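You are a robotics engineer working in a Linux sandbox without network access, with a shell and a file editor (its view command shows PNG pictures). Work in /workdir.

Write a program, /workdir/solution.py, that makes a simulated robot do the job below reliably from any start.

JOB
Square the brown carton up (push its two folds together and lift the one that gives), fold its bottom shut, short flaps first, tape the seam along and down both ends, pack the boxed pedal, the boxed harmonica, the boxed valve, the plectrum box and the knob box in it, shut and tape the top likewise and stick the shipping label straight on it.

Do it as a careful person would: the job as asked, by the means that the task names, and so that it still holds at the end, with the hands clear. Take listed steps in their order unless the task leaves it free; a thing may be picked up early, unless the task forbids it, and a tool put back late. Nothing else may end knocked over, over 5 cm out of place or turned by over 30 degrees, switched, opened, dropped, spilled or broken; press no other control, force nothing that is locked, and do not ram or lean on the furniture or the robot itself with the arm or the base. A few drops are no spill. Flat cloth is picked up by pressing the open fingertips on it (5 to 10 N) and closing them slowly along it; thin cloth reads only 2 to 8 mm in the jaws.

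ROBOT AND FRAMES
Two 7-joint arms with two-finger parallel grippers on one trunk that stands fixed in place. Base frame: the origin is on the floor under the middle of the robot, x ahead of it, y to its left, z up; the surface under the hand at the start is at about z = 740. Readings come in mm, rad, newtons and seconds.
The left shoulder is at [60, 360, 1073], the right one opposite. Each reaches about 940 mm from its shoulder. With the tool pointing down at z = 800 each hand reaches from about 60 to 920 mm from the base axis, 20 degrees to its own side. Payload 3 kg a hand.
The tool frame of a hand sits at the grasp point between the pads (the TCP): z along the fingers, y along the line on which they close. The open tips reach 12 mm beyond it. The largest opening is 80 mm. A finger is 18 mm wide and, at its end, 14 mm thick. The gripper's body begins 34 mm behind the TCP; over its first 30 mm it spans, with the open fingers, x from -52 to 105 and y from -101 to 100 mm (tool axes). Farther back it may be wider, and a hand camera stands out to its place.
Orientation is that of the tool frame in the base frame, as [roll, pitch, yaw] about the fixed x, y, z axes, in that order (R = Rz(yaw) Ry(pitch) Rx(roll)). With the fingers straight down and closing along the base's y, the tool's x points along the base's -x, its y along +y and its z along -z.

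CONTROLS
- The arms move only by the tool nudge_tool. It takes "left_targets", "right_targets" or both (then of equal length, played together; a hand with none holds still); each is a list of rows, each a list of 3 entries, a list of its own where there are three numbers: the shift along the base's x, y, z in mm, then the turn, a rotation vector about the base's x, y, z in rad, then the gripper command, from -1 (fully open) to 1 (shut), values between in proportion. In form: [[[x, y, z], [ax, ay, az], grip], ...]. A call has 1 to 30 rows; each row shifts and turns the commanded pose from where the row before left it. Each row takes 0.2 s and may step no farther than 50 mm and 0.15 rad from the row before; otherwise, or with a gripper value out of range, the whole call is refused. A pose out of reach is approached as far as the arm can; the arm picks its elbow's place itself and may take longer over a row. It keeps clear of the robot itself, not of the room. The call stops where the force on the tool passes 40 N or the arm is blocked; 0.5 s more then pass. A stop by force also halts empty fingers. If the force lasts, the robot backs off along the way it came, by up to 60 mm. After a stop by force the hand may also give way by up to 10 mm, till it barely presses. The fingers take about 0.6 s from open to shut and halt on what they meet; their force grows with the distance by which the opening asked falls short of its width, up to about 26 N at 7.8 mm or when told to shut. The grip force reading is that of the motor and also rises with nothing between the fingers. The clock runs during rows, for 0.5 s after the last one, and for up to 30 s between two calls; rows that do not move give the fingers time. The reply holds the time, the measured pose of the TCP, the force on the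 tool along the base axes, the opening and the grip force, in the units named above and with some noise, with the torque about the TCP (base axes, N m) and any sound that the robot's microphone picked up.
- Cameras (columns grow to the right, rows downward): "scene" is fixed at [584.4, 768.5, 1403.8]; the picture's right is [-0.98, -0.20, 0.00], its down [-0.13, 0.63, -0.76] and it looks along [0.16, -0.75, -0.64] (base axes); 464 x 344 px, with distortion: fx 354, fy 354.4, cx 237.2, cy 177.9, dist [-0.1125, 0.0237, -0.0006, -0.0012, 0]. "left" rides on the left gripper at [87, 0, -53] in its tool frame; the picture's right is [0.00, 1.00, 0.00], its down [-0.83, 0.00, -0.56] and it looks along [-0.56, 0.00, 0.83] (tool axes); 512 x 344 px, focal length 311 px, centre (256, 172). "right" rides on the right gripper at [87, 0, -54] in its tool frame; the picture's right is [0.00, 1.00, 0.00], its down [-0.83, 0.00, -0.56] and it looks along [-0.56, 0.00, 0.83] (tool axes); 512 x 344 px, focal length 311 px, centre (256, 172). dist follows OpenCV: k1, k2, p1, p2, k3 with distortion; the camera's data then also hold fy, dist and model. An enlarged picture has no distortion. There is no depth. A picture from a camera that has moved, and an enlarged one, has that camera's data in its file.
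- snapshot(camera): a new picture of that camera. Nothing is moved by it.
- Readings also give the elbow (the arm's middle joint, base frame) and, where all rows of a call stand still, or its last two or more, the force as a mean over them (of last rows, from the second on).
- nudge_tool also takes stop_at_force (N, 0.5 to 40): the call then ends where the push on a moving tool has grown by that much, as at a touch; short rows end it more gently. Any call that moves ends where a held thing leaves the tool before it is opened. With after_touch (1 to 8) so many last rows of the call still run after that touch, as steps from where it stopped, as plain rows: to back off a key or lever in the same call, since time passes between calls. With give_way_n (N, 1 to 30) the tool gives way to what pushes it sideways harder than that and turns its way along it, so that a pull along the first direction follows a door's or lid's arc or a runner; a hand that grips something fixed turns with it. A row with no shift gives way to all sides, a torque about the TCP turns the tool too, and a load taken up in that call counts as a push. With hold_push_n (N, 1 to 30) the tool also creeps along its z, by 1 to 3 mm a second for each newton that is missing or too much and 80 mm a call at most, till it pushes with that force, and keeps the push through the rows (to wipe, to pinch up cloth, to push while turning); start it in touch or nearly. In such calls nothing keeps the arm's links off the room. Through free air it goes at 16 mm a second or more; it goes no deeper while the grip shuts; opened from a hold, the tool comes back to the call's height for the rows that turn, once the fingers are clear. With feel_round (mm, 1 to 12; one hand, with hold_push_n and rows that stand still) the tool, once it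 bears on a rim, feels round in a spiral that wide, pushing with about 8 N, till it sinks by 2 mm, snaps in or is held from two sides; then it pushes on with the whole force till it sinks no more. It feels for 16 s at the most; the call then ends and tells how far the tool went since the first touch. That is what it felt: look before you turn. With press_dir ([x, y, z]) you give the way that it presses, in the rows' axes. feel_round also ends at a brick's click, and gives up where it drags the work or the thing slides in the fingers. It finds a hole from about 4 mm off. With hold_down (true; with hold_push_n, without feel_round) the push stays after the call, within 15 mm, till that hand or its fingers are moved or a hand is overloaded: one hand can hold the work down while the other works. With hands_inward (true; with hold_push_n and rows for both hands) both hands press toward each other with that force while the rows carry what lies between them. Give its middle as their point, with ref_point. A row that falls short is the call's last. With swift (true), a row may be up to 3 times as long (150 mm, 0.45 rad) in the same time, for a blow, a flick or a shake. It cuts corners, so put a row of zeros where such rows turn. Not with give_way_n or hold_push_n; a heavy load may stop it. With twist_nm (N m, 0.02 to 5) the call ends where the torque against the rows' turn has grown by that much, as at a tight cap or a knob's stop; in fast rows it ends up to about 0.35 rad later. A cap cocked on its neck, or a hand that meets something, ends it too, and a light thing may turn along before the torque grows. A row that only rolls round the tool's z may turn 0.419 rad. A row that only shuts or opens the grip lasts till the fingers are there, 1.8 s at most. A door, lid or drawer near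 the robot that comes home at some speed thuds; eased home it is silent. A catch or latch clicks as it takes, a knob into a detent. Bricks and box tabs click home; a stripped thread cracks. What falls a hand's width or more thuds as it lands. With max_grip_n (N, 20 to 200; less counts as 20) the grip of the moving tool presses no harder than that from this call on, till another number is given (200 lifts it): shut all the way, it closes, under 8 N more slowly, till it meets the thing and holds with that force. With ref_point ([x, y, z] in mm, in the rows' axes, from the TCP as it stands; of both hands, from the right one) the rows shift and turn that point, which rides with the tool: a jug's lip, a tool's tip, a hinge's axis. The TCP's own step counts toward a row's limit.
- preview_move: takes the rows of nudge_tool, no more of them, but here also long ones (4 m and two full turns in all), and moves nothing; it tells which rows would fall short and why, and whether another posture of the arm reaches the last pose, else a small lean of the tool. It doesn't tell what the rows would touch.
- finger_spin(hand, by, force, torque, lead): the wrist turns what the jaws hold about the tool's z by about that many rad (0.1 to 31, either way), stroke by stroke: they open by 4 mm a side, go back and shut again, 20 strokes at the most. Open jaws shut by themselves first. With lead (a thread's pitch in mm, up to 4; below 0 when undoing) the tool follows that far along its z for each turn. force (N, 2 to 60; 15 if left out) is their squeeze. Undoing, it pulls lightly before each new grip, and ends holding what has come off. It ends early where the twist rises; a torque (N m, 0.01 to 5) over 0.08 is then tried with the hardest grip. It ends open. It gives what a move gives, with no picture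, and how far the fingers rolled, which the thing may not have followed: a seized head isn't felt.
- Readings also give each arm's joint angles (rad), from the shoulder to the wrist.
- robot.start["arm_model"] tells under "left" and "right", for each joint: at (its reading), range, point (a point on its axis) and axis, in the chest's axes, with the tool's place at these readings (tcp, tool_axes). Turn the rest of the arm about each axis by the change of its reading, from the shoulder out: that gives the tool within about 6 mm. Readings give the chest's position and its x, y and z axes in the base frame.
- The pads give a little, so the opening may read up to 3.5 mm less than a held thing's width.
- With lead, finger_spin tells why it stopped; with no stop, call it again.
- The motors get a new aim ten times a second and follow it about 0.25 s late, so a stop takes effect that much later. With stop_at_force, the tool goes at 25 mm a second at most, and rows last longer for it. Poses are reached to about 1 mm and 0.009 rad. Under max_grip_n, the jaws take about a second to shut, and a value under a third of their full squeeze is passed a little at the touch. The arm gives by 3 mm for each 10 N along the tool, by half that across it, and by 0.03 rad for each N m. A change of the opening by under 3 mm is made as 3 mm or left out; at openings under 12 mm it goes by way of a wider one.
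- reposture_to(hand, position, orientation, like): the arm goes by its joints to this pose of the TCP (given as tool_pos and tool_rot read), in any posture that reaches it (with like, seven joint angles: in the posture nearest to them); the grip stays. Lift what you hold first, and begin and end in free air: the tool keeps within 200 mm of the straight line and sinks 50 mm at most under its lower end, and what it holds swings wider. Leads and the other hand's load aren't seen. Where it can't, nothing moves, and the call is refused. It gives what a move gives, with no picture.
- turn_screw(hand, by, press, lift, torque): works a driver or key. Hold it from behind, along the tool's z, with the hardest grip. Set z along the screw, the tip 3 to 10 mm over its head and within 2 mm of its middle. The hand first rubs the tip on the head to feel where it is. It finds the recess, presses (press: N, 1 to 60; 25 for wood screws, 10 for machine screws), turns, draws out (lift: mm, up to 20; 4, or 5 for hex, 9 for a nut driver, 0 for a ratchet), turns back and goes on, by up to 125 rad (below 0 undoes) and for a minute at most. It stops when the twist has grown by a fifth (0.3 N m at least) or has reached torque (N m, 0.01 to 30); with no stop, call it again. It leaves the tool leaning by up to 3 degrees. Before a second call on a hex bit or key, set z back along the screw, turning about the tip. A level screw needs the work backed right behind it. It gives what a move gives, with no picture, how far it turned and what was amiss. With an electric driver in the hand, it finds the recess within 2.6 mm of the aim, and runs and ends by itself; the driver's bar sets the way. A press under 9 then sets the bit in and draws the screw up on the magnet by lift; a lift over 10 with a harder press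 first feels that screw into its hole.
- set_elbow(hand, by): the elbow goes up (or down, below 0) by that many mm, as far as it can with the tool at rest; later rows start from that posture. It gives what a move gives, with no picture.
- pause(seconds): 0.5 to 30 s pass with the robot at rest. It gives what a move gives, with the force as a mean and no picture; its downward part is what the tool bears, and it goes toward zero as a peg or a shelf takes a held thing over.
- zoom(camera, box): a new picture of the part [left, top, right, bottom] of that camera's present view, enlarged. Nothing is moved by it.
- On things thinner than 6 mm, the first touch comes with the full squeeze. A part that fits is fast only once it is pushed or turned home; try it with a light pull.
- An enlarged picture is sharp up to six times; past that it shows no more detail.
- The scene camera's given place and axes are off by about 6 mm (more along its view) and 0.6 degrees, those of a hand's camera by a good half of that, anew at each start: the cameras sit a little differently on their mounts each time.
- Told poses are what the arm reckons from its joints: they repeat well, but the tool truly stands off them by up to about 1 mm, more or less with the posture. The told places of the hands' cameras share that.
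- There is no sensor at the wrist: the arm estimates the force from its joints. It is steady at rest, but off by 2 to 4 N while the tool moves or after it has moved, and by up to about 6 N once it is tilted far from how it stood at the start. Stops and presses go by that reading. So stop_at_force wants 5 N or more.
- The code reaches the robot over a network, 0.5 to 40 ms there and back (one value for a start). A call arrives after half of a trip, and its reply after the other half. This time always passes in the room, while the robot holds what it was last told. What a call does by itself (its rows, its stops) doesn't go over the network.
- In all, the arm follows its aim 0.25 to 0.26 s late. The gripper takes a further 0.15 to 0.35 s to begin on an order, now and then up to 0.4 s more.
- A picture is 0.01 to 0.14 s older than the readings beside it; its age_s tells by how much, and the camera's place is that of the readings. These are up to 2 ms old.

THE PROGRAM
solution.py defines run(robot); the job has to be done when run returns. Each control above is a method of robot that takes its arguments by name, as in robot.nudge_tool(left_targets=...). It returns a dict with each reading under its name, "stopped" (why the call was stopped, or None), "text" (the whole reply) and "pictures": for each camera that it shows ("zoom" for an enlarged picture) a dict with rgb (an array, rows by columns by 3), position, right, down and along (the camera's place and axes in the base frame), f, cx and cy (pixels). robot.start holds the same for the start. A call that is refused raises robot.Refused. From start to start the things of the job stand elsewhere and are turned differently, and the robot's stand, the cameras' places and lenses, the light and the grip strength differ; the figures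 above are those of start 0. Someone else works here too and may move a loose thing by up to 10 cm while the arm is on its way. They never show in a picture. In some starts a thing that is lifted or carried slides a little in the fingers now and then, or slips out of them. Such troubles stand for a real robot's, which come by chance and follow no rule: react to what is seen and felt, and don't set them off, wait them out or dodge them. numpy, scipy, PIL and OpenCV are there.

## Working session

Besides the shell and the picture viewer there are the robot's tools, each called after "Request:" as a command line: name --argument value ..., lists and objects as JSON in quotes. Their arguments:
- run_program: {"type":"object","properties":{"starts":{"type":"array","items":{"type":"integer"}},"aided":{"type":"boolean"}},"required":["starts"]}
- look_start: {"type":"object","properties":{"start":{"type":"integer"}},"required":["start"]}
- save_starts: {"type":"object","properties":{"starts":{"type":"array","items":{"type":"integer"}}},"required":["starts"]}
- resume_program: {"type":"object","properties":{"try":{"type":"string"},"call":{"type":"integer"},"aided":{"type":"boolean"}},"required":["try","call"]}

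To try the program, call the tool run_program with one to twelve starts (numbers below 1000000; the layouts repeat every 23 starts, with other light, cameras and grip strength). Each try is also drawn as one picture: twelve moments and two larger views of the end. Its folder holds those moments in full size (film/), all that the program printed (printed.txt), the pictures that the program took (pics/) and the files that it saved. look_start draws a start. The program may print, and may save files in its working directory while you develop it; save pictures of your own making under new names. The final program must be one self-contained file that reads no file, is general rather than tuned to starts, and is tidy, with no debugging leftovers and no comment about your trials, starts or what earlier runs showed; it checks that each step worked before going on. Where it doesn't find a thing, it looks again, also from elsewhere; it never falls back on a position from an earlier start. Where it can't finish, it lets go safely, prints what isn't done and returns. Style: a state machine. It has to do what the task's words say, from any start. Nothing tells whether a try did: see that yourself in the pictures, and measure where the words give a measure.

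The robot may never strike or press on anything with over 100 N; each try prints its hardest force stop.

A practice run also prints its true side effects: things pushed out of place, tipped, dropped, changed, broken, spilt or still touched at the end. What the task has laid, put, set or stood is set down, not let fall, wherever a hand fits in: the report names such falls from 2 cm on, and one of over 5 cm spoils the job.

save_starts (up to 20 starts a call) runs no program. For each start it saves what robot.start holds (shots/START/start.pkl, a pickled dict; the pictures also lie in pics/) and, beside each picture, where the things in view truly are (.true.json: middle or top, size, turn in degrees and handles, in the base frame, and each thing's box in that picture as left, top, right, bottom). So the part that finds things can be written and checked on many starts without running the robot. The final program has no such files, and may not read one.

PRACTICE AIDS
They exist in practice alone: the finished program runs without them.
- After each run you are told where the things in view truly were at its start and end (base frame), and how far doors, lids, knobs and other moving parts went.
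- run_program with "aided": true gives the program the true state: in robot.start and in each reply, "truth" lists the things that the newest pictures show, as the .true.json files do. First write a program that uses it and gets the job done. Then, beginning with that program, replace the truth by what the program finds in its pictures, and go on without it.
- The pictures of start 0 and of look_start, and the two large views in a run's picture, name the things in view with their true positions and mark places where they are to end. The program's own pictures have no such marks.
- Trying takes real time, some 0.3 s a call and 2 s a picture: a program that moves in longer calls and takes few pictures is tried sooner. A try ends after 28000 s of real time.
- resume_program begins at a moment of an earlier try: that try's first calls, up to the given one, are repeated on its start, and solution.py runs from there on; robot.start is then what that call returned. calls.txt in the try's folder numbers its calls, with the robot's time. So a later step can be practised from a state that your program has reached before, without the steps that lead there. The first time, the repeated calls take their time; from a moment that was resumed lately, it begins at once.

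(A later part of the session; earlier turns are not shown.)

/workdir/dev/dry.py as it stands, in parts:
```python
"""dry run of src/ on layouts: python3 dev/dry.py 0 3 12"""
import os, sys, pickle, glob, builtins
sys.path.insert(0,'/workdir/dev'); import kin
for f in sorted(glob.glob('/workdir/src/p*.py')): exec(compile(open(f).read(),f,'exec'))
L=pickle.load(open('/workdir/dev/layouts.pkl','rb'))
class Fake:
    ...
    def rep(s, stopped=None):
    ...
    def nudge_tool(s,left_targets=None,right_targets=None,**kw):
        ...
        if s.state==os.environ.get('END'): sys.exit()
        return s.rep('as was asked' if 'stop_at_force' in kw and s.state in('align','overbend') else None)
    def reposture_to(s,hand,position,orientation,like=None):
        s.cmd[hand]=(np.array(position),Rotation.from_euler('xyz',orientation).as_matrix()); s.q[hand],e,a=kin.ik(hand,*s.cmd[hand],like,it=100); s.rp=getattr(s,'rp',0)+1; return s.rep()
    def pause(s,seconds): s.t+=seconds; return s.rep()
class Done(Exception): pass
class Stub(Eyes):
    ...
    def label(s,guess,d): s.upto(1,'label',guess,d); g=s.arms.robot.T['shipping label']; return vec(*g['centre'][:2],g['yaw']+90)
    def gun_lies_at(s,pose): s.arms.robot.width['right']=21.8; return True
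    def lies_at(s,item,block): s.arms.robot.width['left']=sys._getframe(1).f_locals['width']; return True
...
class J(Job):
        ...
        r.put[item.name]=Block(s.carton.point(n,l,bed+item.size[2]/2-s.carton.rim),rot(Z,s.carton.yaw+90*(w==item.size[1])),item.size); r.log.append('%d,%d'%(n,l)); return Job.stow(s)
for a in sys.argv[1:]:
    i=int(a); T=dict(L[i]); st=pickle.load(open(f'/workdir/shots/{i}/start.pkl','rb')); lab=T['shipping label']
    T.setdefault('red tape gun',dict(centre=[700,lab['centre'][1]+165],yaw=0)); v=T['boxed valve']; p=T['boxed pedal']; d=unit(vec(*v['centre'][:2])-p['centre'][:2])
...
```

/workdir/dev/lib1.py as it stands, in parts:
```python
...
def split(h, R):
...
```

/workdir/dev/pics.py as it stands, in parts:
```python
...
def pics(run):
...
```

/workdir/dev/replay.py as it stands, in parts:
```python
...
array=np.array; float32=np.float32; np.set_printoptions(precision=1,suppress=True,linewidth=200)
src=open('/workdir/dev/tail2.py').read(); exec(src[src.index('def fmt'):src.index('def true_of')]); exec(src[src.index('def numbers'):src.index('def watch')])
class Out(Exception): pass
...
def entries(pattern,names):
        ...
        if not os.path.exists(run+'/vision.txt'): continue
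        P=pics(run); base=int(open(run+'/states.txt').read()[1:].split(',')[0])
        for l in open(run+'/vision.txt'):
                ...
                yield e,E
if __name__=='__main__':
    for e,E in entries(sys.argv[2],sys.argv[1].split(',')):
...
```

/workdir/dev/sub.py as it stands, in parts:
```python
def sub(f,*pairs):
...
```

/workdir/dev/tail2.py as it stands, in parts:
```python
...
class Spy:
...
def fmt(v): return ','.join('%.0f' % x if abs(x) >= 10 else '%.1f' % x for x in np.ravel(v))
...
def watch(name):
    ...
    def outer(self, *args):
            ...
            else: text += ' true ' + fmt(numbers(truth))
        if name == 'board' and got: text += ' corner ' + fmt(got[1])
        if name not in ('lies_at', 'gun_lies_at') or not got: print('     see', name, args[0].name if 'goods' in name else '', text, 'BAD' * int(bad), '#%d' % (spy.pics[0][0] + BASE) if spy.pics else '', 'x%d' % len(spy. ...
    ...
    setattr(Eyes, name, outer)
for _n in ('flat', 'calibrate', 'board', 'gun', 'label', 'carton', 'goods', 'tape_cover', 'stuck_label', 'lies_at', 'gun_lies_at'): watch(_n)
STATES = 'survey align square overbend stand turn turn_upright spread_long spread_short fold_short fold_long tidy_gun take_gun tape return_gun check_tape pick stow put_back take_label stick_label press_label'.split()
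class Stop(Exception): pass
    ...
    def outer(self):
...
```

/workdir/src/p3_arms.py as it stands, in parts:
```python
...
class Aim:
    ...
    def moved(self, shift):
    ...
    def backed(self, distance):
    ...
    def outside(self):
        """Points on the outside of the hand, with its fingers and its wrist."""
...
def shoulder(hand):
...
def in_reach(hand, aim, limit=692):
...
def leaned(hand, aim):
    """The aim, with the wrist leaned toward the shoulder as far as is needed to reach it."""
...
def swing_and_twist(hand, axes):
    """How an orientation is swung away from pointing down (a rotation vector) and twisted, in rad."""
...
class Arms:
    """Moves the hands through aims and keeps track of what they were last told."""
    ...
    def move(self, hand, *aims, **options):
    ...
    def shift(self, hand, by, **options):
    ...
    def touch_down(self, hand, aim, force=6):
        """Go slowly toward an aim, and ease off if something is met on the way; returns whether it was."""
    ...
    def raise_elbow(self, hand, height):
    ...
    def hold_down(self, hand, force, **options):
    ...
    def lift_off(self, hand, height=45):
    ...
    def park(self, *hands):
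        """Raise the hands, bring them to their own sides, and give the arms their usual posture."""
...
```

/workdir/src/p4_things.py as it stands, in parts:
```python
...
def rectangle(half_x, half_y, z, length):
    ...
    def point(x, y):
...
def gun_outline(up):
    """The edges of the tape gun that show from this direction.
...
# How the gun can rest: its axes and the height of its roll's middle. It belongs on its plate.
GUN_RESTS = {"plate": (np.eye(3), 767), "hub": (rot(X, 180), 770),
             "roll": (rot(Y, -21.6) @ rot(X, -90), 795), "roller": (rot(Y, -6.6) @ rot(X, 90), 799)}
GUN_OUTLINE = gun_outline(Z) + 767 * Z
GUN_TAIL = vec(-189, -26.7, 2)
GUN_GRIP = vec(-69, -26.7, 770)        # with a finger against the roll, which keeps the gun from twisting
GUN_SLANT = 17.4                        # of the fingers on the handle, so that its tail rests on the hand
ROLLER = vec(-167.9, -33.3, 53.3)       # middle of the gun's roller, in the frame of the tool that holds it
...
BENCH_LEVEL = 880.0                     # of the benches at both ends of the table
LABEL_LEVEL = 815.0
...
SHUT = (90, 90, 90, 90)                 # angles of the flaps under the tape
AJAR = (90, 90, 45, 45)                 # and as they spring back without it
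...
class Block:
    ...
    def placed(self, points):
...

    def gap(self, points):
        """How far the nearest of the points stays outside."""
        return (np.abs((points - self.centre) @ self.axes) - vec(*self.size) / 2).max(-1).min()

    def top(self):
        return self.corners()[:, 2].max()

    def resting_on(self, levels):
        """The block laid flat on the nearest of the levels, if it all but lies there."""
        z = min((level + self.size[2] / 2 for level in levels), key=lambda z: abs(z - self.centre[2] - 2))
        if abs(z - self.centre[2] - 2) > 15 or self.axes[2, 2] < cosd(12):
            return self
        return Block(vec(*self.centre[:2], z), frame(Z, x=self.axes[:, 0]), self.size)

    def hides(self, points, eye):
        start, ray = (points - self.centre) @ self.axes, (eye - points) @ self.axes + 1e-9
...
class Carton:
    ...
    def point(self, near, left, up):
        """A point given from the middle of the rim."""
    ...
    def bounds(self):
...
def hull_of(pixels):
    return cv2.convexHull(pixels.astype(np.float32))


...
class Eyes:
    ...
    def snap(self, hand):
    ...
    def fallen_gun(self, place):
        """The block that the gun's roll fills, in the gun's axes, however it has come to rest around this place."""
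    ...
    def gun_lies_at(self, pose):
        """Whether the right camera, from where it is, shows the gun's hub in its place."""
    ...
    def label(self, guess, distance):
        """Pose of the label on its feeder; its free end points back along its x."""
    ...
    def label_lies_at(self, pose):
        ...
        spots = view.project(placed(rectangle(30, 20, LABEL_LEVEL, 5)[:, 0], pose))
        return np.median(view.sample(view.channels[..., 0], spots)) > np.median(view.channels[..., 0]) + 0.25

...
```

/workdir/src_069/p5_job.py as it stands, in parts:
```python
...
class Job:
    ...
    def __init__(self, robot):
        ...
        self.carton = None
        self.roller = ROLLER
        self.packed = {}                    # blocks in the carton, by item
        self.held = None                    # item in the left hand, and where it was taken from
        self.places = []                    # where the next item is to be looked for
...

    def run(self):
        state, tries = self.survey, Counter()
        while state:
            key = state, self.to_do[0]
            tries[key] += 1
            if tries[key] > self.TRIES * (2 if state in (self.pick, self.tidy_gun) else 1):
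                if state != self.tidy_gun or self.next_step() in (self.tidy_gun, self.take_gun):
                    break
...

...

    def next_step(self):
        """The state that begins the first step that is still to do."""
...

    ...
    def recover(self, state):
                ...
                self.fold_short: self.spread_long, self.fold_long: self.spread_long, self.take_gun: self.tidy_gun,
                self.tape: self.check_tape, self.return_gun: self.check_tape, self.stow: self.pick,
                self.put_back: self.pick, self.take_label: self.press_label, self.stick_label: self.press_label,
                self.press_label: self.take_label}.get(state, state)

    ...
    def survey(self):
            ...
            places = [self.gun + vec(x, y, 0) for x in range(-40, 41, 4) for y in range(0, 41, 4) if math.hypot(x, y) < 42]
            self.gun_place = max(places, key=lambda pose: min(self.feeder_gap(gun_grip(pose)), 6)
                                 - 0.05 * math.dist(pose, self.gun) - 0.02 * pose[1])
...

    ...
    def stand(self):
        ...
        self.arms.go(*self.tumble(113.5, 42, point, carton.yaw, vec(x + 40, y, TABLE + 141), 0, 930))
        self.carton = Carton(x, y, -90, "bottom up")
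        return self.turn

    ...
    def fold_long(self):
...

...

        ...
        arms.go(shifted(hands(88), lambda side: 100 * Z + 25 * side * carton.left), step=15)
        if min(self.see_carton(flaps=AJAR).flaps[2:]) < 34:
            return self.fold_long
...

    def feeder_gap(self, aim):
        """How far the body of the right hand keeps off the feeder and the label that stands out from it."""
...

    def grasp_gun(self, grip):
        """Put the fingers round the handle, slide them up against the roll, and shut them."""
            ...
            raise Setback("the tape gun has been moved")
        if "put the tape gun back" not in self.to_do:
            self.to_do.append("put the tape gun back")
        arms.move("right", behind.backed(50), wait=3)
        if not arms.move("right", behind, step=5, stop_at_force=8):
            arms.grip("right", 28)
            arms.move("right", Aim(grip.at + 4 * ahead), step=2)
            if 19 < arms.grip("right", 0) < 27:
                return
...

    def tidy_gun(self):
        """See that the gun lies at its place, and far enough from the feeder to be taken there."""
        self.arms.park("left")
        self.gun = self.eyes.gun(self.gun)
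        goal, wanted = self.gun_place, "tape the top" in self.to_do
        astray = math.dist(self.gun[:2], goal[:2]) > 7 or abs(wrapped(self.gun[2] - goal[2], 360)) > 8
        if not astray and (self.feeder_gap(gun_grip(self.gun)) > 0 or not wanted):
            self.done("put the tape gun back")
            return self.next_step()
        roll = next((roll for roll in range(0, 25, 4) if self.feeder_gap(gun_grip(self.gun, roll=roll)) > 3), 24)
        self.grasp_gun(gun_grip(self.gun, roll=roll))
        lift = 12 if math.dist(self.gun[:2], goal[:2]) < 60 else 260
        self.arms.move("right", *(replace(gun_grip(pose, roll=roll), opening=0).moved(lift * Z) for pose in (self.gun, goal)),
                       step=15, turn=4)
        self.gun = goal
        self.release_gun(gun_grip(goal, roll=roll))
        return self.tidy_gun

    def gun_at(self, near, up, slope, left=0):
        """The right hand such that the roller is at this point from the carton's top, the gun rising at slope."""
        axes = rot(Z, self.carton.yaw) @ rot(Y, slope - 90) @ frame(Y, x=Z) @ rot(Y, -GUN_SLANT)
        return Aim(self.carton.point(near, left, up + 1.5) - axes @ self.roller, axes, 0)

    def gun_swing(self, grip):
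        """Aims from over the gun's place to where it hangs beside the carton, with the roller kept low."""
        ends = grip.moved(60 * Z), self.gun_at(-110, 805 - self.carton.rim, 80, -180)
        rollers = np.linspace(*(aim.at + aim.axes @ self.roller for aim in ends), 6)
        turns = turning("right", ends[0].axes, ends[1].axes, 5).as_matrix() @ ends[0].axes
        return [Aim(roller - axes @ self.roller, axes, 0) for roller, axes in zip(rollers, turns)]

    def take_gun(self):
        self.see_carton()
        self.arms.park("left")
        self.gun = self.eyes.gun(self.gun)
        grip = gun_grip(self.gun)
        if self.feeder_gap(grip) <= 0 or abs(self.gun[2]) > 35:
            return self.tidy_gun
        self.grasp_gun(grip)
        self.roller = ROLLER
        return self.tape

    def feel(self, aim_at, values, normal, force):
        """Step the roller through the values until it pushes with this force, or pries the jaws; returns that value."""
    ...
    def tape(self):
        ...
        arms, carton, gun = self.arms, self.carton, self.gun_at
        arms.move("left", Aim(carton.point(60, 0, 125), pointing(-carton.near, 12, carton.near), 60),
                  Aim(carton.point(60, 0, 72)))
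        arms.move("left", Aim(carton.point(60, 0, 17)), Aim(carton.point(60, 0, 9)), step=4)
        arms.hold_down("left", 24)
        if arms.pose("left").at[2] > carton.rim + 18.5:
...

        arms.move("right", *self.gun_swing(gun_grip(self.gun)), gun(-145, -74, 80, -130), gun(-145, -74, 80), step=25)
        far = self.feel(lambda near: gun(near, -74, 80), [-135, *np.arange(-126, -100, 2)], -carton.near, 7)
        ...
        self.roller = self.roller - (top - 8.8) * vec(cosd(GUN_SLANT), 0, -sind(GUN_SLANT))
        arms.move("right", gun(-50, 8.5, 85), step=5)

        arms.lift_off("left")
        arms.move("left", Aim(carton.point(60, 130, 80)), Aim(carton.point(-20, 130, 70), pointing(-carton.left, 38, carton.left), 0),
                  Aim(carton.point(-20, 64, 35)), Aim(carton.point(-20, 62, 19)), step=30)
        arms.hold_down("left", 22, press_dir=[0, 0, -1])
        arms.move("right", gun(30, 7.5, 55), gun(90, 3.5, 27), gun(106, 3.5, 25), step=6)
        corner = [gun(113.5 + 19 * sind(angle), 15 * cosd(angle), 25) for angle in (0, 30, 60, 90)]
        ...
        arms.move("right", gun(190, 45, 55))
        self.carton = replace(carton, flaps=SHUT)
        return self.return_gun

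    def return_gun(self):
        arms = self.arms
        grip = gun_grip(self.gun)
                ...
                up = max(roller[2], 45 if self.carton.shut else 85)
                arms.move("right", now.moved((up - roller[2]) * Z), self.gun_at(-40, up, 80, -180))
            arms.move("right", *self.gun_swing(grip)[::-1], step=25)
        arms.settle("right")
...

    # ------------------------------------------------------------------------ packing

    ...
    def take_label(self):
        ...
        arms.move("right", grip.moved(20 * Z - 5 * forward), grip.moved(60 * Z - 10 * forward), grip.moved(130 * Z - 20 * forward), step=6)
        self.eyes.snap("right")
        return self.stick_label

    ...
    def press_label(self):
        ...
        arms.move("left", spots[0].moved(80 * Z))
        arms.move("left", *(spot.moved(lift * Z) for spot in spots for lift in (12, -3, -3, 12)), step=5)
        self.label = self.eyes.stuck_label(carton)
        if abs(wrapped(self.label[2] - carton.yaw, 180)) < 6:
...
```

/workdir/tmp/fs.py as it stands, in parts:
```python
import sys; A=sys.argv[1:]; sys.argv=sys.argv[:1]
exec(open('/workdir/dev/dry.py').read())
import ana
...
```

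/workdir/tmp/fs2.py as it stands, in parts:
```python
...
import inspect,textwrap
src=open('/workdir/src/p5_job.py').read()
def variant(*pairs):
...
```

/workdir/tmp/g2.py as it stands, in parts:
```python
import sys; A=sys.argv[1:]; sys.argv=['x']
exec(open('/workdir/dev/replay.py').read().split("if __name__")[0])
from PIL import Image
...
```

View /workdir/tmp/m.png

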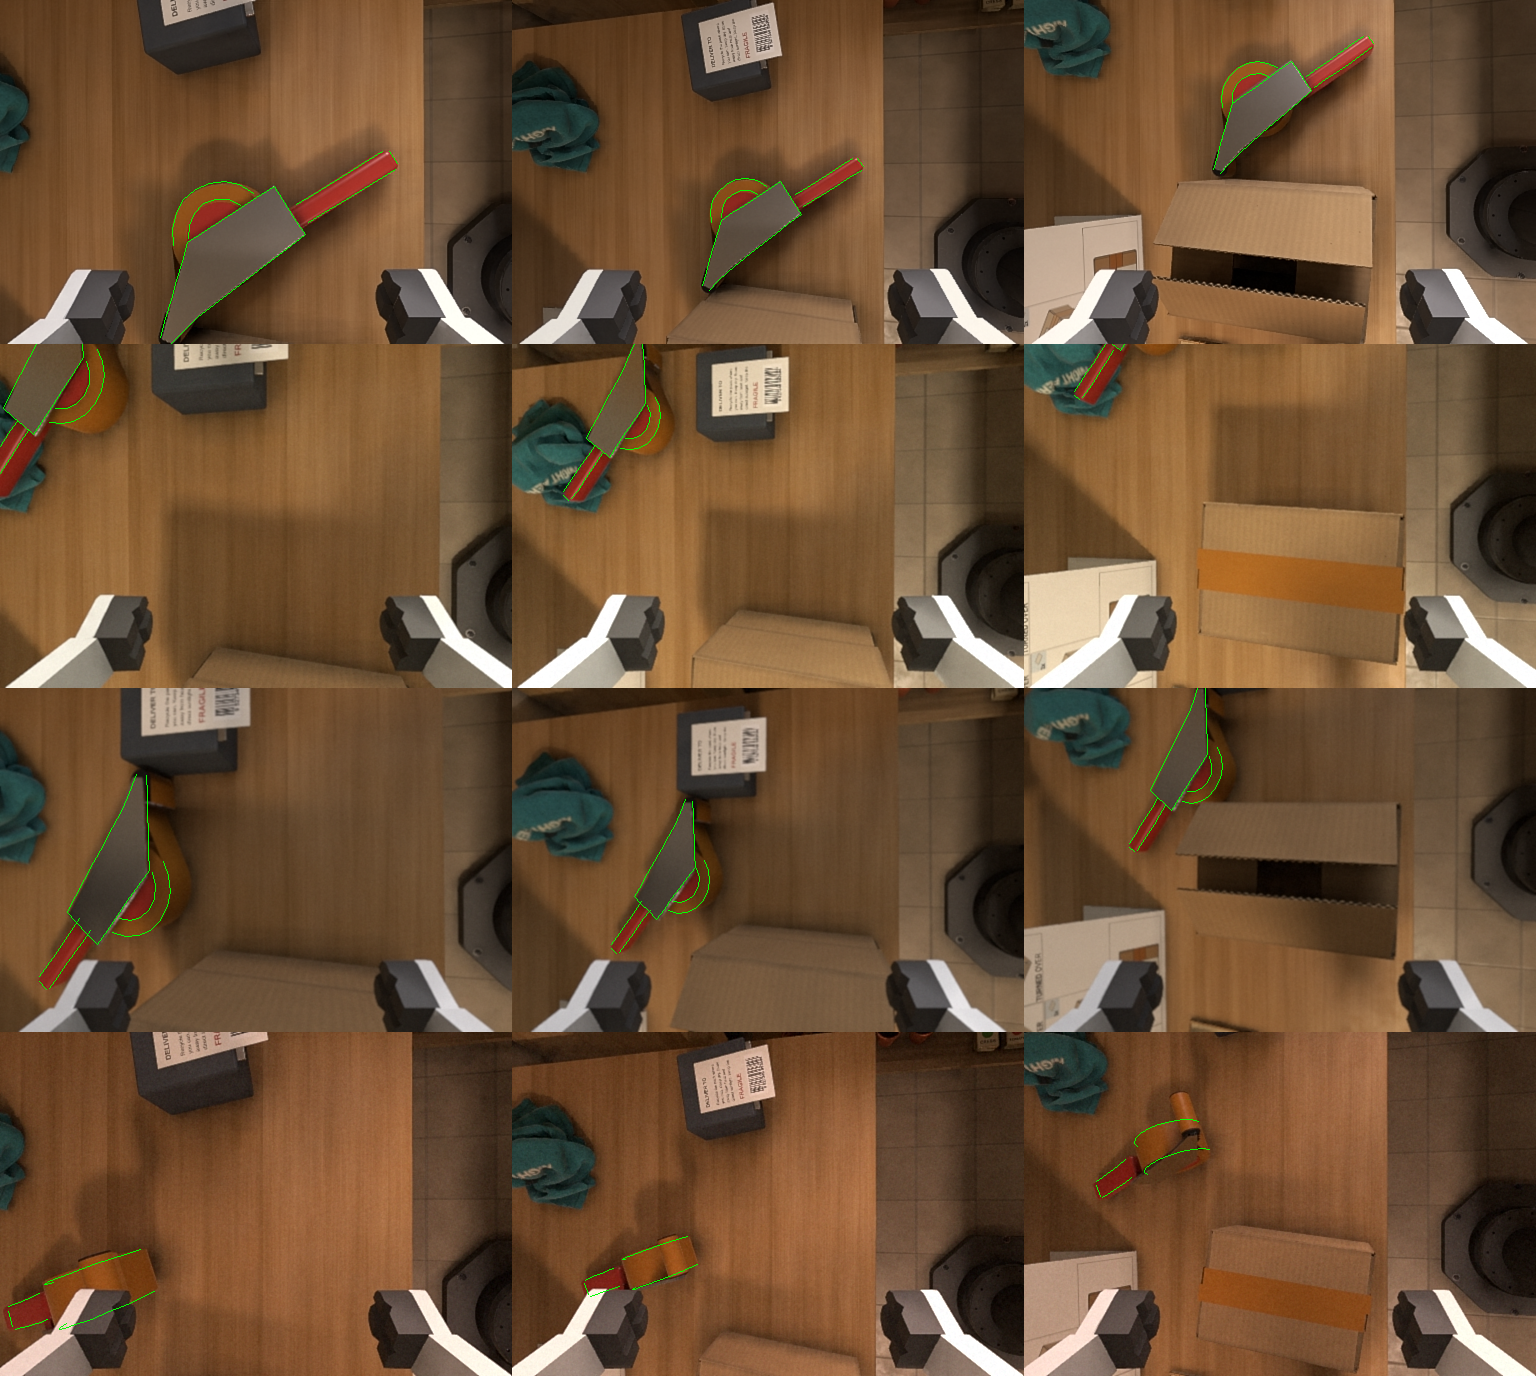

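```bash
cd /workdir && python3 - <<'E'
exec(open('dev/sub.py').read())
sub('src/p4_things.py',('"hub": (rot(X, 180), 770)','"hub": (rot(X, 180), 766)'),
('GUN_TAIL = vec(-189, -26.7, 2)\n','''GUN_SHAPE = np.vstack([gun_outline(Z), gun_outline(-Z)])[:, 0] * vec(1, 1, 0)
GUN_TAIL = vec(-189, -26.7, 2)
'''))
s=open('src/p5_job.py').read()
a=s.index('    def feeder_gap(self'); b=s.index('    def grasp_gun')
s=s[:a]+'''    def gap(self, points):
        """How far these points keep off the table, the bench on the right, the feeder, its label and the carton."""
        blocks = [Block(placed(vec(ahead, 0, TABLE), self.label), rot(Z, self.label[2]), size)
                  for ahead, size in ((26, (120, 118, 150)), (0, (114, 76, 150)))]
        blocks.append(Block(vec(self.edge, self.left_end - 1308, TABLE), np.eye(3), (700, 600, 2 * (BENCH_LEVEL - TABLE))))
        blocks += [self.carton.bounds()] if self.carton else []
        return min(points[:, 2].min() - TABLE, *(block.gap(points) for block in blocks))

    def can_slide(self, points, pivot, move):
        """Whether these points can be moved by (x, y, yaw about the pivot) without meeting anything."""
        pivot = vec(pivot[0], pivot[1], 0)
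        least = min(self.gap(points), 3) - 0.5
        return all(self.gap(placed(points - pivot, pivot + share * move)) > least for share in np.linspace(1, 0.1, 7))

'''+s[b:]
a=s.index('    def tidy_gun(self'); b=s.index('    def feel(self')
s=s[:a]+'''    def tidy_gun(self):
        """See that the gun lies at its place, and far enough from the feeder to be taken there."""
        self.arms.park("left")
        try:
            self.gun = self.eyes.gun(self.gun)
        except Setback:
            return self.rescue_gun
        goal, wanted = self.gun_place, "tape the top" in self.to_do
        astray = math.dist(self.gun[:2], goal[:2]) > 7 or abs(wrapped(self.gun[2] - goal[2], 360)) > 8
        if not astray and (self.gap(gun_grip(self.gun).outside()) > 0 or not wanted):
            self.done("put the tape gun back")
            return self.next_step()
        for roll in sorted(range(-24, 25, 4), key=abs) if abs(self.gun[2]) < 60 else ():
            grip = gun_grip(self.gun, roll)
            load = np.vstack([grip.outside(), placed(GUN_SHAPE + 770 * Z, self.gun)])
            if self.can_take(grip) and self.can_slide(load, self.gun, goal - self.gun):
                self.grasp_gun(grip)
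                self.arms.move("right", *(replace(gun_grip(pose, roll), opening=0).moved(12 * Z) for pose in (self.gun, goal)),
                               step=15, turn=4)
                self.gun = goal
                self.release_gun(gun_grip(goal, roll))
                return self.tidy_gun
        return self.rescue_gun

    def gun_held(self, roller, yaw, slope, roll):
        """The right hand such that the roller is at this point; with slope and roll 0 the gun lies on its plate."""
        axes = rot(Z, yaw) @ rot(Y, slope) @ rot(X, roll) @ rot(Y, -GUN_SLANT) @ DOWN
        return Aim(roller - axes @ self.roller, axes, 0)

    def gun_at(self, near, up, slope, left=0):
        """The right hand such that the gun is upright, with its roller at this point from the carton's top."""
        return self.gun_held(self.carton.point(near, left, up + 1.5), self.carton.yaw, slope, 90)

    def gun_swing(self, near, slope):
        """Aims from over the gun's place to where it is upright beside the carton, with the roller kept low."""
        grip, carton = gun_grip(self.gun), self.carton
        ends = (np.r_[grip.at + grip.axes @ ROLLER + 55 * Z, self.gun[2], 0, 0],
                np.r_[carton.point(near, -205, 820 - carton.rim), carton.yaw, slope, 90])
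        return [self.gun_held(values[:3], *values[3:]) for values in np.linspace(*ends, 6)]

    def take_gun(self):
        self.see_carton()
        self.arms.park("left")
        self.gun = self.eyes.gun(self.gun)
        grip = gun_grip(self.gun)
        if self.gap(grip.outside()) <= 0 or abs(self.gun[2]) > 35:
            return self.tidy_gun
        self.grasp_gun(grip)
        self.roller = ROLLER
        return self.tape

'''+s[b:]
a=s.index('    # ------------------------------------------------------------------------ packing')
s=s[:a]+'''    # ------------------------------------------------------------------------ a gun that has fallen

    def can_take(self, aim):
        """Whether the right hand can get to an aim along its fingers without touching anything."""
        return (in_reach("right", aim) and abs(swing_and_twist("right", aim.axes)[3] - MID_TWIST) < 2.6
                and min(self.gap(aim.backed(back).outside()) for back in (0, 50, 100)) > 3)

    def come_to(self, aim, back):
        """Bring the right hand from above to stand back mm short of an aim."""
        high = leaned("right", aim.backed(120))
        high = leaned("right", high.moved(max(0, 1050 - high.at[2]) * Z))
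        self.arms.move("right", high, aim.backed(120), aim.backed(back), step=30)

    def tail_grip(self):
        """The right hand on the very end of the fallen gun's handle, if it can get there."""
        gun = self.fallen
        way = unit(gun.axes[:, 0] * vec(1, 1, 0))
        for pitch, roll, side in sorted(itertools.product(range(-40, 41, 10), range(-18, 19, 6), (-1, 1)),
                                        key=lambda lean: abs(lean[0]) + 2 * abs(lean[1])):
            aim = Aim(gun.placed(GUN_TAIL + 17 * X), rot(way, roll) @ pointing(way, pitch, side * way), 46)
            if self.can_take(aim) and replace(gun, size=(160, 130, 54)).gap(aim.outside()) > 5:
                return aim
        return None

    def rescue_gun(self):
        """Find the gun, however it lies, and choose what brings it nearer to lying on its plate at its place."""
        self.owe("put the tape gun back")
        self.see_carton()
        self.arms.park("left")
        self.fallen = self.eyes.fallen_gun(self.gun_place)
        if abs(self.fallen.axes[2, 2]) < 0.7:
            return self.topple_gun
        return self.lay_gun if self.tail_grip() else self.drag_gun

    def topple_gun(self):
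        """Push a gun that stands on edge over, onto its plate if there is room on that side."""
        gun = self.fallen
        for way in np.outer((-1, 1), unit(gun.axes[:, 2] * vec(1, 1, 0))):
            lying = gun.placed(GUN_SHAPE) * vec(1, 1, 0) + 100 * way + 770 * Z
            for lean, bearing, camera in itertools.product((0, 18, 36), range(0, 360, 45), range(0, 360, 45)):
                axes = pointing(rot(Z, bearing) @ X, lean, rot(Z, camera) @ X)
                aim = Aim(gun.centre + 36 * Z - 55 * way - 12 * axes[:, 2], axes, 0)
                if self.gap(lying) > 0 and lying[:, 0].mean() > self.edge + 30 and self.can_take(aim):
                    self.come_to(aim, 50)
                    self.arms.move("right", aim, step=5, stop_at_force=8)
                    self.arms.shift("right", 90 * way, step=3, stop_at_force=12)
                    self.arms.lift_off("right", 120)
                    return self.rescue_gun
        raise Setback("there is no room to lay the gun over")

    def drag_gun(self):
        """Press two fingertips on the gun's roll and slide it toward the open table."""
        arms, gun = self.arms, self.fallen
        away, yaw = unit((gun.centre - shoulder("right")) * vec(1, 1, 0)), math.degrees(math.atan2(*gun.axes[1::-1, 0]))
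        aims = (Aim(gun.centre + 27 * Z - 12 * axes[:, 2], axes, 76)
                for lean in (0, 12, 24, 36, 46) for turn in sorted(range(-90, 91, 15), key=abs)
                for axes in [pointing(rot(Z, turn) @ away, lean, rot(Z, turn) @ away)])
        aim = next(filter(self.can_take, aims), None)
        if not aim:
            raise Setback("the gun lies out of reach")
        load, goal = np.vstack([aim.outside(), gun.placed(GUN_SHAPE)]), vec(self.edge + 140, self.gun_place[1])
        moves = sorted(vec(*itertools.product(range(-140, 141, 20), range(-140, 141, 20), range(-30, 31, 10))),
                       key=lambda move: math.dist(gun.centre[:2] + move[:2], goal) + 2 * abs(wrapped(yaw + move[2], 180)))
        x, y, turn = next(move for move in moves if self.can_slide(load, gun.centre, move))
        self.come_to(aim.moved(25 * Z), 0)
        if not arms.move("right", aim.moved(-15 * Z), step=3, stop_at_force=6):
            raise Setback("the gun is not under the fingers")
        arms.hold_down("right", 22, press_dir=[0, 0, -1])
        arms.move("right", Aim(arms.aim["right"].at + vec(x, y, 0), rot(Z, turn) @ aim.axes), step=8, turn=2,
                  hold_push_n=22, press_dir=[0, 0, -1])
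        arms.lift_off("right", 120)
        return self.rescue_gun

    def lay_gun(self):
        """Lift the gun by its tail till it hangs from the fingers, and lay it down at its place from its nose on."""
        arms, grip, gun = self.arms, self.tail_grip(), self.fallen
        self.come_to(grip, 45)
        if arms.move("right", grip, step=5, stop_at_force=8) or not 19 < arms.grip("right", 0) < 27:
            arms.grip("right", 46)
            raise Setback("the gun's tail is not between the fingers")
        way, ahead = unit(gun.axes[:, 0] * vec(1, 1, 0)), rot(Z, self.gun_place[2]) @ X
        camera = np.sign(grip.axes[:, 0] @ way) * np.sign(gun.axes[2, 2]) * ahead      # the hub is to face ahead
        tail = placed(GUN_TAIL + vec(17, 0, 767), self.gun_place)

        def laying(angle):
            return Aim(tail + 291 * ahead - 29 * Z + 294 * (cosd(angle) * Z - sind(angle) * ahead),
                       pointing(ahead, np.interp(angle, (30, 70), (48, 12)), camera))

        arms.move("right", *(leaned("right", replace(grip, opening=0).moved(along * way + up * Z))
                             for along, up in ((0, 30), (10, 120), (55, 230), (120, 340))), step=12, turn=3)
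        aloft = vec(tail[0] + 120, tail[1] - 40, 1150)
        arms.move("right", Aim(aloft, pointing(way, 0, grip.axes[:, 0])), Aim(aloft, pointing(ahead, -8, camera)),
                  Aim(aloft, laying(12).axes), laying(12).moved(70 * Z), step=15, turn=5)
        arms.move("right", *map(laying, range(12, 83, 7)), step=8, turn=3)
        arms.touch_down("right", laying(84).moved(-6 * Z), 8)
        arms.grip("right", 46)
        arms.lift_off("right", 120)
        self.gun = self.gun_place
        return self.tidy_gun

'''+s[a:]
open('src/p5_job.py','w').write(s)
sub('src/p5_job.py',
('min(self.feeder_gap(gun_grip(pose)), 6)','min(self.gap(gun_grip(pose).outside()), 6)'),
('''        if "put the tape gun back" not in self.to_do:
            self.to_do.append("put the tape gun back")
''','''        self.owe("put the tape gun back")
'''),
('''    def next_step(self):''','''    def owe(self, step):
        if step not in self.to_do:
            self.to_do.append(step)

    def next_step(self):'''),
('''            arms.grip("right", 28)
            arms.move("right", Aim(grip.at + 4 * ahead), step=2)
''','''            arms.move("right", Aim(opening=28), wait=5, strict=False)
            arms.move("right", Aim(grip.at + 4 * ahead), step=2, strict=False)
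'''),
('''        self.roller = ROLLER
        self.packed''','''        self.roller = ROLLER
        self.fallen = None                  # the gun, when it does not lie as it should
        self.packed'''),
('''        state, tries = self.survey, Counter()
''','''        state, tries = self.survey, Counter()
        tidying = self.tidy_gun, self.rescue_gun, self.topple_gun, self.drag_gun, self.lay_gun
'''),
('''(2 if state in (self.pick, self.tidy_gun) else 1):
                if state != self.tidy_gun or''','''(3 if state in (self.pick, *tidying[:2]) else 1):
                if state not in tidying or'''),
('''                self.tape: self.check_tape, self.return_gun: self.check_tape, self.stow: self.pick,
''','''                self.tape: self.check_tape, self.return_gun: self.check_tape, self.topple_gun: self.rescue_gun,
                self.drag_gun: self.rescue_gun, self.lay_gun: self.rescue_gun, self.stow: self.pick,
'''),
('''pointing(-carton.near, 12, carton.near), 60),
                  Aim(carton.point(60, 0, 72)))
        arms.move("left", Aim(carton.point(60, 0, 17)), Aim(carton.point(60, 0, 9)), step=4)
''','''pointing(-carton.near, 12, carton.near), 78),
                  Aim(carton.point(60, 0, 72)))
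        arms.move("left", Aim(carton.point(60, 0, 42)), Aim(carton.point(60, 0, 17), opening=60), Aim(carton.point(60, 0, 9)),
                  step=4)
'''),
('*self.gun_swing(gun_grip(self.gun)), gun(-145, -74, 80, -130), gun(-145, -74, 80), step=25)','*self.gun_swing(-130, 55), gun(-145, -74, 80, -130), gun(-145, -74, 80), step=25)'),
('''        arms.move("right", gun(-50, 8.5, 85), step=5)
''','''        arms.move("right", gun(-50, 8.5, 85), step=5)
        forearm_roll = arms.reply["right_joint angles"][4]
        if forearm_roll < 1:        # with the elbow this low, the wrist would wind up to its stop along the seam
            arms.raise_elbow("right", 110 * (1.2 - forearm_roll))
'''),
('''        arms.lift_off("left")
        arms.park("left")
        arms.move("right", gun(190, 45, 55))
        self.carton = replace(carton, flaps=SHUT)
''','''        self.carton = replace(carton, flaps=SHUT)
        arms.move("right", gun(150, -72, 75, -135), self.gun_swing(-20, 75)[-1], step=25)
        arms.lift_off("left")
        arms.park("left")
'''),
('''self.gun_at(-40, up, 80, -180))
            arms.move("right", *self.gun_swing(grip)[::-1], step=25)''','''self.gun_at(-20, up, 75, -205), step=25)
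            arms.move("right", *self.gun_swing(-20, 75)[::-1], step=25)'''),
('flaps=AJAR).flaps[2:]) < 34:','flaps=AJAR).flaps[2:]) < 38:'),
('''        self.eyes.snap("right")
        return self.stick_label''','''        if self.eyes.label_lies_at(self.label):
            raise Setback("the label has stayed on its feeder")
        return self.stick_label'''),
('''        arms.move("left", *(spot.moved(lift * Z) for spot in spots for lift in (12, -3, -3, 12)), step=5)
''','''        for spot in spots:
            arms.move("left", spot.moved(10 * Z), step=15)
            arms.move("left", spot.moved(-3 * Z), step=3, wait=1, stop_at_force=15)
            arms.move("left", spot.moved(10 * Z), step=7)
'''))
sub('dev/tail2.py',("tidy_gun take_gun","tidy_gun rescue_gun topple_gun drag_gun lay_gun take_gun"),
("'lies_at', 'gun_lies_at'): watch(_n)","'lies_at', 'gun_lies_at', 'fallen_gun', 'label_lies_at'): watch(_n)"),
("        if name == 'board' and got:","""        if name == 'fallen_gun':
            if got: text = fmt(got.centre) + ' x ' + fmt(got.axes[:, 0] * 10) + ' z ' + fmt(got.axes[:, 2] * 10) + ' bbox ' + fmt(got.placed(vec(-35, -11, 2)))
            g = spy.truth.get('red tape gun'); text += ' true %s yaw %.0f tilt %.0f' % (fmt(g['centre']), g['yaw'], g['tilt']) if g else ''
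        if name == 'board' and got:"""))
sub('dev/dry.py',("    def gun_lies_at(s,pose)","    def label_lies_at(s,pose): return False\n    def gun_lies_at(s,pose)"),
("    def pause(s,seconds)","    def set_elbow(s,hand,by): return s.rep()\n    def pause(s,seconds)"))
E
cat > tmp/l1.py <<'E'
import sys,re; sys.argv=['x']
exec(open('/workdir/dev/replay.py').read().split("if __name__")[0])
for run in sorted(glob.glob('/workdir/runs/069*')):
    S=[l for l in open(run+'/states.txt') if "'stick_label'" in l[:30]]
    if not S: continue
    n,_,d,mount,brown,_=eval(S[0].replace('np.float32','float32')); P=pics(run); C=sorted(k for k in P if k<=n)
    o=[]
    for c in C[-2:]:
        v=View(load(P[c]),mount['right']); spots=v.project(placed(rectangle(30,20,LABEL_LEVEL,5)[:,0],d['label']))
        o.append(np.median(v.sample(v.channels[...,0],spots))-np.median(v.channels[...,0]))
    print(run[-7:],np.round(o,2).tolist())
E
python3 tmp/l1.py; (python3 dev/dry.py 4 9 7 > tmp/d1.txt &  python3 dev/dry.py 13 12 21 > tmp/d2.txt; wait); cat tmp/d1.txt tmp/d2.txt | grep -v " j[25] " | cut -c1-170
```

```text
start23 [0.9599999785423279, -0.14000000059604645]
start24 [0.949999988079071, -0.07999999821186066]
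start27 [0.9900000095367432, -0.10000000149011612]
start29 [0.9200000166893005, -0.14000000059604645]
start33 [0.8199999928474426, -0.20999999344348907]
start35 [1.1100000143051147, 0.0]
start36 [1.2200000286102295, 0.029999999329447746]
start39 [0.7900000214576721, -0.30000001192092896]
start42 [0.8500000238418579, -0.1599999964237213]
start44 [0.8299999833106995, -0.2199999988079071]
== 4 edge 510 calls 456 pics 101 t 1151 rep 10 flat [665.  76.   0.] align align shift[ 0. 20.  0.] -3,10 -17,10 15,10 -2,-12 -2,33 
    overbend overbend:289 left-table 1
    tidy_gun grasp_gun:515 right-label feeder 0
    tape tape:613 hands 17 wrist/body
== 9 edge 510 calls 444 pics 100 t 1126 rep 10 flat [665.  80.   0.] align align -3,10 -17,10 15,10 -2,-12 -2,33 
    overbend overbend:289 left-table 1
    tape tape:613 hands 17 wrist/body
    turn_upright tumble:323 right-roll -1
== 7 edge 510 calls 454 pics 101 t 1148 rep 10 flat [665. -71.   0.] align align shift[0. 8. 0.] -3,10 -17,10 15,10 -2,-12 -2,33 
    overbend overbend:284 l [464.   1. 865.] err 0/0 SW 421 j7 0.00
    overbend overbend:289 left-table 2
    tape tape:613 hands 17 wrist/body
    take_label take_label:879 right-Rbench 12
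== 13 edge 560 calls 453 pics 101 t 1152 rep 9 flat [715. -68.   0.] align align shift[20. 24.  0.] -3,10 -17,10 15,10 -2,-12 -2,33 
    overbend overbend:284 l [521. -22. 835.] err 0/0 SW 451 j7 0.00
    overbend overbend:289 left-table 2
    tidy_gun grasp_gun:513 right-label feeder 3
    tidy_gun grasp_gun:515 right-handle 3
    fold_long fold_long:474 hands 41 housing/housing
    take_gun grasp_gun:513 right-label feeder 2
    tape tape:613 hands 17 wrist/body
    pick pick:784 left-Lbench 10
    stow stow:838 left-Lbench 10
== 12 edge 510 calls 453 pics 101 t 1151 rep 9 flat [ 665. -128.    0.] align align shift[-28.   0.   0.] -3,10 -17,10 15,10 -2,-12 -2,33 
    overbend overbend:284 l [475. -94. 820.] err 0/0 SW 470 j7 0.00
    overbend overbend:289 left-table 2
    tape tape:613 hands 17 wrist/body
== 21 edge 510 calls 442 pics 100 t 1126 rep 9 flat [ 665. -124.    0.] align align -3,10 -17,10 15,10 -2,-12 -2,33 
    overbend overbend:284 l [475. -90. 820.] err 0/0 SW 467 j7 0.00
    overbend overbend:289 left-table 2
    tape tape:613 hands 17 wrist/body
    take_label take_label:879 right-Rbench 12
```

```bash
cd /workdir && sed -i 's/view.channels\[..., 0\]) + 0.25/view.channels[..., 0]) + 0.45/' src/p4_things.py && sed -n '612,614p;513,516p' src/p5_job.py; sed 's#/workdir/src/#/workdir/src_069/#' dev/dry.py > tmp/dry069.py; python3 tmp/dry069.py 4 | grep -v " j[25] " | cut -c1-170; grep " j[25] " tmp/d1.txt tmp/d2.txt | cut -c1-150; python3 - <<'E'
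import pickle
st=pickle.load(open('/workdir/shots/0/start.pkl','rb')); print(st['arm_model']['right']['range'] if 'range' in st['arm_model']['right'] else st['arm_model']['right'])
E
```

```text
        if not arms.move("right", behind, step=5, stop_at_force=8):
            arms.move("right", Aim(opening=28), wait=5, strict=False)
            arms.move("right", Aim(grip.at + 4 * ahead), step=2, strict=False)
            if 19 < arms.grip("right", 0) < 27:

        arms.lift_off("left")
        arms.move("left", Aim(carton.point(60, 130, 80)), Aim(carton.point(-20, 130, 70), pointing(-carton.left, 38, carton.left), 0),
== 4 edge 510 calls 442 pics 102 t 1150 rep 10 flat [665.  76.   0.] align align shift[ 0. 24.  0.] -3,10 -17,10 15,10 -2,-12 -2,33 
    overbend overbend:282 left-table 1
    tidy_gun grasp_gun:502 right-handle 3
    tape tape:578 left-gun 11
    tape tape:586 hands 17 wrist/body
    return_gun release_gun:511 right-label feeder 3
tmp/d1.txt:    overbend overbend:289 l [547. 110. 738.] err 3/1 SW 421 j5 0.00
tmp/d1.txt:    tape tape:619 r [365.  74. 983.] err 40/14 SW 322 j2 0.00
tmp/d1.txt:    overbend overbend:289 l [547. 114. 738.] err 4/2 SW 420 j5 0.00
tmp/d1.txt:    tape tape:619 r [365.  61. 983.] err 39/13 SW 310 j2 0.00
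tmp/d1.txt:    tape tape:619 r [365.  17. 983.] err 0/0 SW 279 j5 0.00
tmp/d1.txt:    take_label take_label:879 r [ 629. -524.  882.] err 0/0 SW 492 j5 0.00
tmp/d2.txt:    take_label take_label:879 r [ 662. -583.  837.] err 0/0 SW 545 j5 0.00
[[-2.86234, 2.86234], [-1.72788, 1.72788], [-2.86234, 2.86234], [0.10472, 3.03687], [-2.86234, 2.86234], [-0.57596, 3.12414], [-3.64774, 2.07694]]
```

```bash
cd /workdir && sed -i 's/for back in (0, 50, 100)) > 3)/for back in (0, 50, 100)) > 4.5)/' src/p5_job.py && cat > dev/dry2.py <<'E'
"""dry run of the gun rescue on random fallen poses"""
import sys; N=sys.argv[1:]; sys.argv=sys.argv[:1]
src=open('/workdir/dev/dry.py').read(); exec(src[:src.index('for a in sys.argv')])
body=src[src.index('    i=int(a)'):src.index("    j=J(r)")]
import textwrap, time
rng=np.random.default_rng(int(N[0]))
for trial in range(int(N[1])):
    a=rng.integers(23); exec(textwrap.dedent(body)); j=J(r); j.eyes=Stub(j.arms); r.state='survey'; j.survey(); r.worst={}; r.gone.add('gunX')
    j.carton=replace(j.work_place(rng.choice(['upright','bottom up'])),flaps=AJAR)
    while 1:
        rest=rng.choice(list(GUN_RESTS),p=[.2,.5,.15,.15]); ax,h=GUN_RESTS[rest]
        g=Block(vec(rng.uniform(edge+100,880),j.gun_place[1]+rng.uniform(-60,150),h),rot(Z,rng.uniform(-180,180))@ax,(110,110,54))
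        if j.gap(g.placed(GUN_SHAPE)*vec(1,1,0)+770*Z)>0: break
    Fake.boxes=(lambda old: lambda s:[b for b in old(s) if b[0] not in('roll','handle','nose')])(Fake.boxes)
    cur=[g]; j.eyes.fallen_gun=lambda p: cur[0]; log=[]; state=j.rescue_gun; t0=time.time()
    print('==',a,j.carton.stance,'home',j.gun_place.round(),'carton y %.0f'%j.carton.y,rest,g.centre.round(),'yaw %.0f'%math.degrees(math.atan2(g.axes[1,0],g.axes[0,0])),end=': ')
    try:
        for k in range(14):
            r.state=state.__name__; r.width['right']=22 if r.state=='lay_gun' else 0; g=cur[0]
            if r.state=='tidy_gun': break
            if r.state=='drag_gun':
                mv=[]; j.can_slide=lambda p,pv,m:(mv.append(m),Job.can_slide(j,p,pv,m))[1]; nt=r.nudge_tool; r.nudge_tool=lambda **kw:{**nt(**kw),**({'stopped':'as was asked'} if 'stop_at_force' in kw else {})}
            if r.state=='topple_gun': sh=[]; j.arms.shift=lambda h,by,**kw:(sh.append(by),Arms.shift(j.arms,h,by,**kw))[1]
            state=state()
            if r.state=='drag_gun': del r.nudge_tool; m=mv[-1]; cur[0]=replace(g,centre=g.centre+m*vec(1,1,0),axes=rot(Z,m[2])@g.axes); print('drag',m,end=' ')
            if r.state=='topple_gun':
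                w=unit(sh[0]); ax=rot(np.cross(Z,w),90)@g.axes; cur[0]=replace(g,centre=(g.centre+85*w)*vec(1,1,0)+767*Z,axes=ax); print('topple to','A' if ax[2,2]>0 else 'B',end=' ')
            if r.state=='lay_gun': print('lay',end=' ')
    except Setback as e: print('SETBACK',e,end='')
    print('%.0fs'%(time.time()-t0))
    for (s_,k_),(b,m) in r.worst.items(): print('      ',s_,m)
E
(python3 dev/dry2.py 1 12 > tmp/d1.txt 2>&1 & python3 dev/dry2.py 2 12 > tmp/d2.txt 2>&1; wait); cat tmp/d1.txt tmp/d2.txt | cut -c1-220
```

```text
== 10 bottom up home [ 712. -272.    0.] carton y -15 hub [ 833. -246.  766.] yaw 18: lay 1s
== 1 upright home [ 736. -320.    0.] carton y -24 hub [ 732. -352.  766.] yaw -35: lay 1s
== 20 upright home [ 727. -326.    0.] carton y -24 hub [ 813. -327.  766.] yaw -5: lay 1s
== 2 bottom up home [ 707. -313.    3.] carton y -24 roller [ 806. -260.  799.] yaw -80: topple to A drag [-140.  -80.  -30.] lay 2s
       topple_gun topple_gun:705 r [ 840. -253.  967.] err 0/0 SW 707 j7 0.58
       lay_gun lay_gun:750 r [ 657. -389. 1150.] err 0/0 SW 420 j7 0.01
== 16 upright home [ 747. -382.   -8.] carton y -74 roller [ 749. -418.  799.] yaw 44: topple to A lay 2s
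== 10 bottom up home [ 712. -272.    0.] carton y -15 hub [ 858. -324.  766.] yaw 10: drag [-140.   60.  -10.] lay 2s
== 20 upright home [ 727. -326.    0.] carton y -24 plate [ 783. -207.  767.] yaw 33: lay 1s
== 18 upright home [ 762. -276.    1.] carton y -15 plate [ 831. -193.  767.] yaw 103: drag [-100.  -80.   30.] drag [-80.   0.  30.] lay 2s
       drag_gun drag_gun:727 r [ 770. -241.  791.] err 0/0 SW 603 j7 0.00
       rescue_gun see_carton:169 r [ 729. -274.  955.] err 0/0 SW 558 j7 0.00
== 20 upright home [ 727. -326.    0.] carton y -24 roller [ 847. -287.  799.] yaw -81: topple to A drag [-140.  -60.   30.] lay 2s
       topple_gun topple_gun:705 r [ 881. -282.  967.] err 118/14 SW 719 j4 0.40
       rescue_gun see_carton:169 r [ 881. -282.  978.] err 68/7 SW 719 j4 0.40
       drag_gun drag_gun:727 r [ 838. -311.  787.] err 0/0 SW 609 j7 0.00
       drag_gun drag_gun:727 right-label feeder -6
== 21 upright home [ 763. -383.   -6.] carton y -74 hub [ 804. -267.  766.] yaw -79: drag [-120. -120.  -30.] lay 1s
== 10 upright home [ 712. -272.    0.] carton y -15 hub [ 827. -130.  766.] yaw -126: drag [ -80. -140.  -30.] drag [-100.    0.  -20.] lay 1s
== 0 upright home [ 793. -275.    0.] carton y -15 roller [ 753. -211.  799.] yaw -171: topple to A drag [-60.  20. -20.] lay 2s
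== 19 upright home [ 805. -229.    0.] carton y -15 hub [ 839. -270.  766.] yaw 36: lay 1s
== 18 bottom up home [ 762. -276.    1.] carton y -15 plate [ 625. -279.  767.] yaw 57: lay 1s
== 7 bottom up home [ 724. -317.    8.] carton y -24 plate [ 727. -237.  767.] yaw -28: lay 1s
== 5 bottom up home [ 718. -269.    0.] carton y -15 roller [ 794. -247.  799.] yaw -113: topple to A drag [-140.   20.  -30.] drag [-80.   0. -30.] lay 3s
== 7 upright home [ 724. -317.    8.] carton y -24 hub [ 851. -214.  766.] yaw -65: drag [-120. -100.  -30.] drag [-80.   0. -30.] lay 3s
== 20 bottom up home [ 727. -326.    0.] carton y -24 hub [ 797. -363.  766.] yaw -142: drag [ 20. 120. -30.] drag [-140.  -80.  -10.] lay 4s
== 22 upright home [ 719. -272.    0.] carton y -15 roller [ 794. -154.  799.] yaw 52: SETBACK there is no room to lay the gun over1s
== 10 upright home [ 712. -272.    0.] carton y -15 roller [ 776. -158.  799.] yaw -1: SETBACK there is no room to lay the gun over1s
== 2 bottom up home [ 707. -313.    3.] carton y -24 plate [ 800. -277.  767.] yaw 143: drag [-140.  -40.   30.] lay 1s
       drag_gun drag_gun:727 r [ 682. -311.  791.] err 0/0 SW 541 j7 0.00
       rescue_gun see_carton:169 r [ 659. -317.  956.] err 0/0 SW 521 j7 0.00
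== 7 bottom up home [ 724. -317.    8.] carton y -24 hub [ 873. -253.  766.] yaw 96: drag [-140.  -20.   30.] drag [-80. -40.  30.] drag [ 0.  0. 20.] drag [0. 0. 0.] drag [0. 0. 0.] drag [0. 0. 0.] drag [0. 0. 0.] 3s
       drag_gun drag_gun:727 r [ 728. -274.  789.] err 0/0 SW 535 j7 0.00
       rescue_gun see_carton:169 r [ 728. -274.  939.] err 0/0 SW 521 j7 0.00
== 18 upright home [ 762. -276.    1.] carton y -15 plate [ 656. -298.  767.] yaw 37: lay 1s
== 3 upright home [ 720. -260.   -2.] carton y -15 plate [ 835. -299.  767.] yaw -18: lay 1s
```

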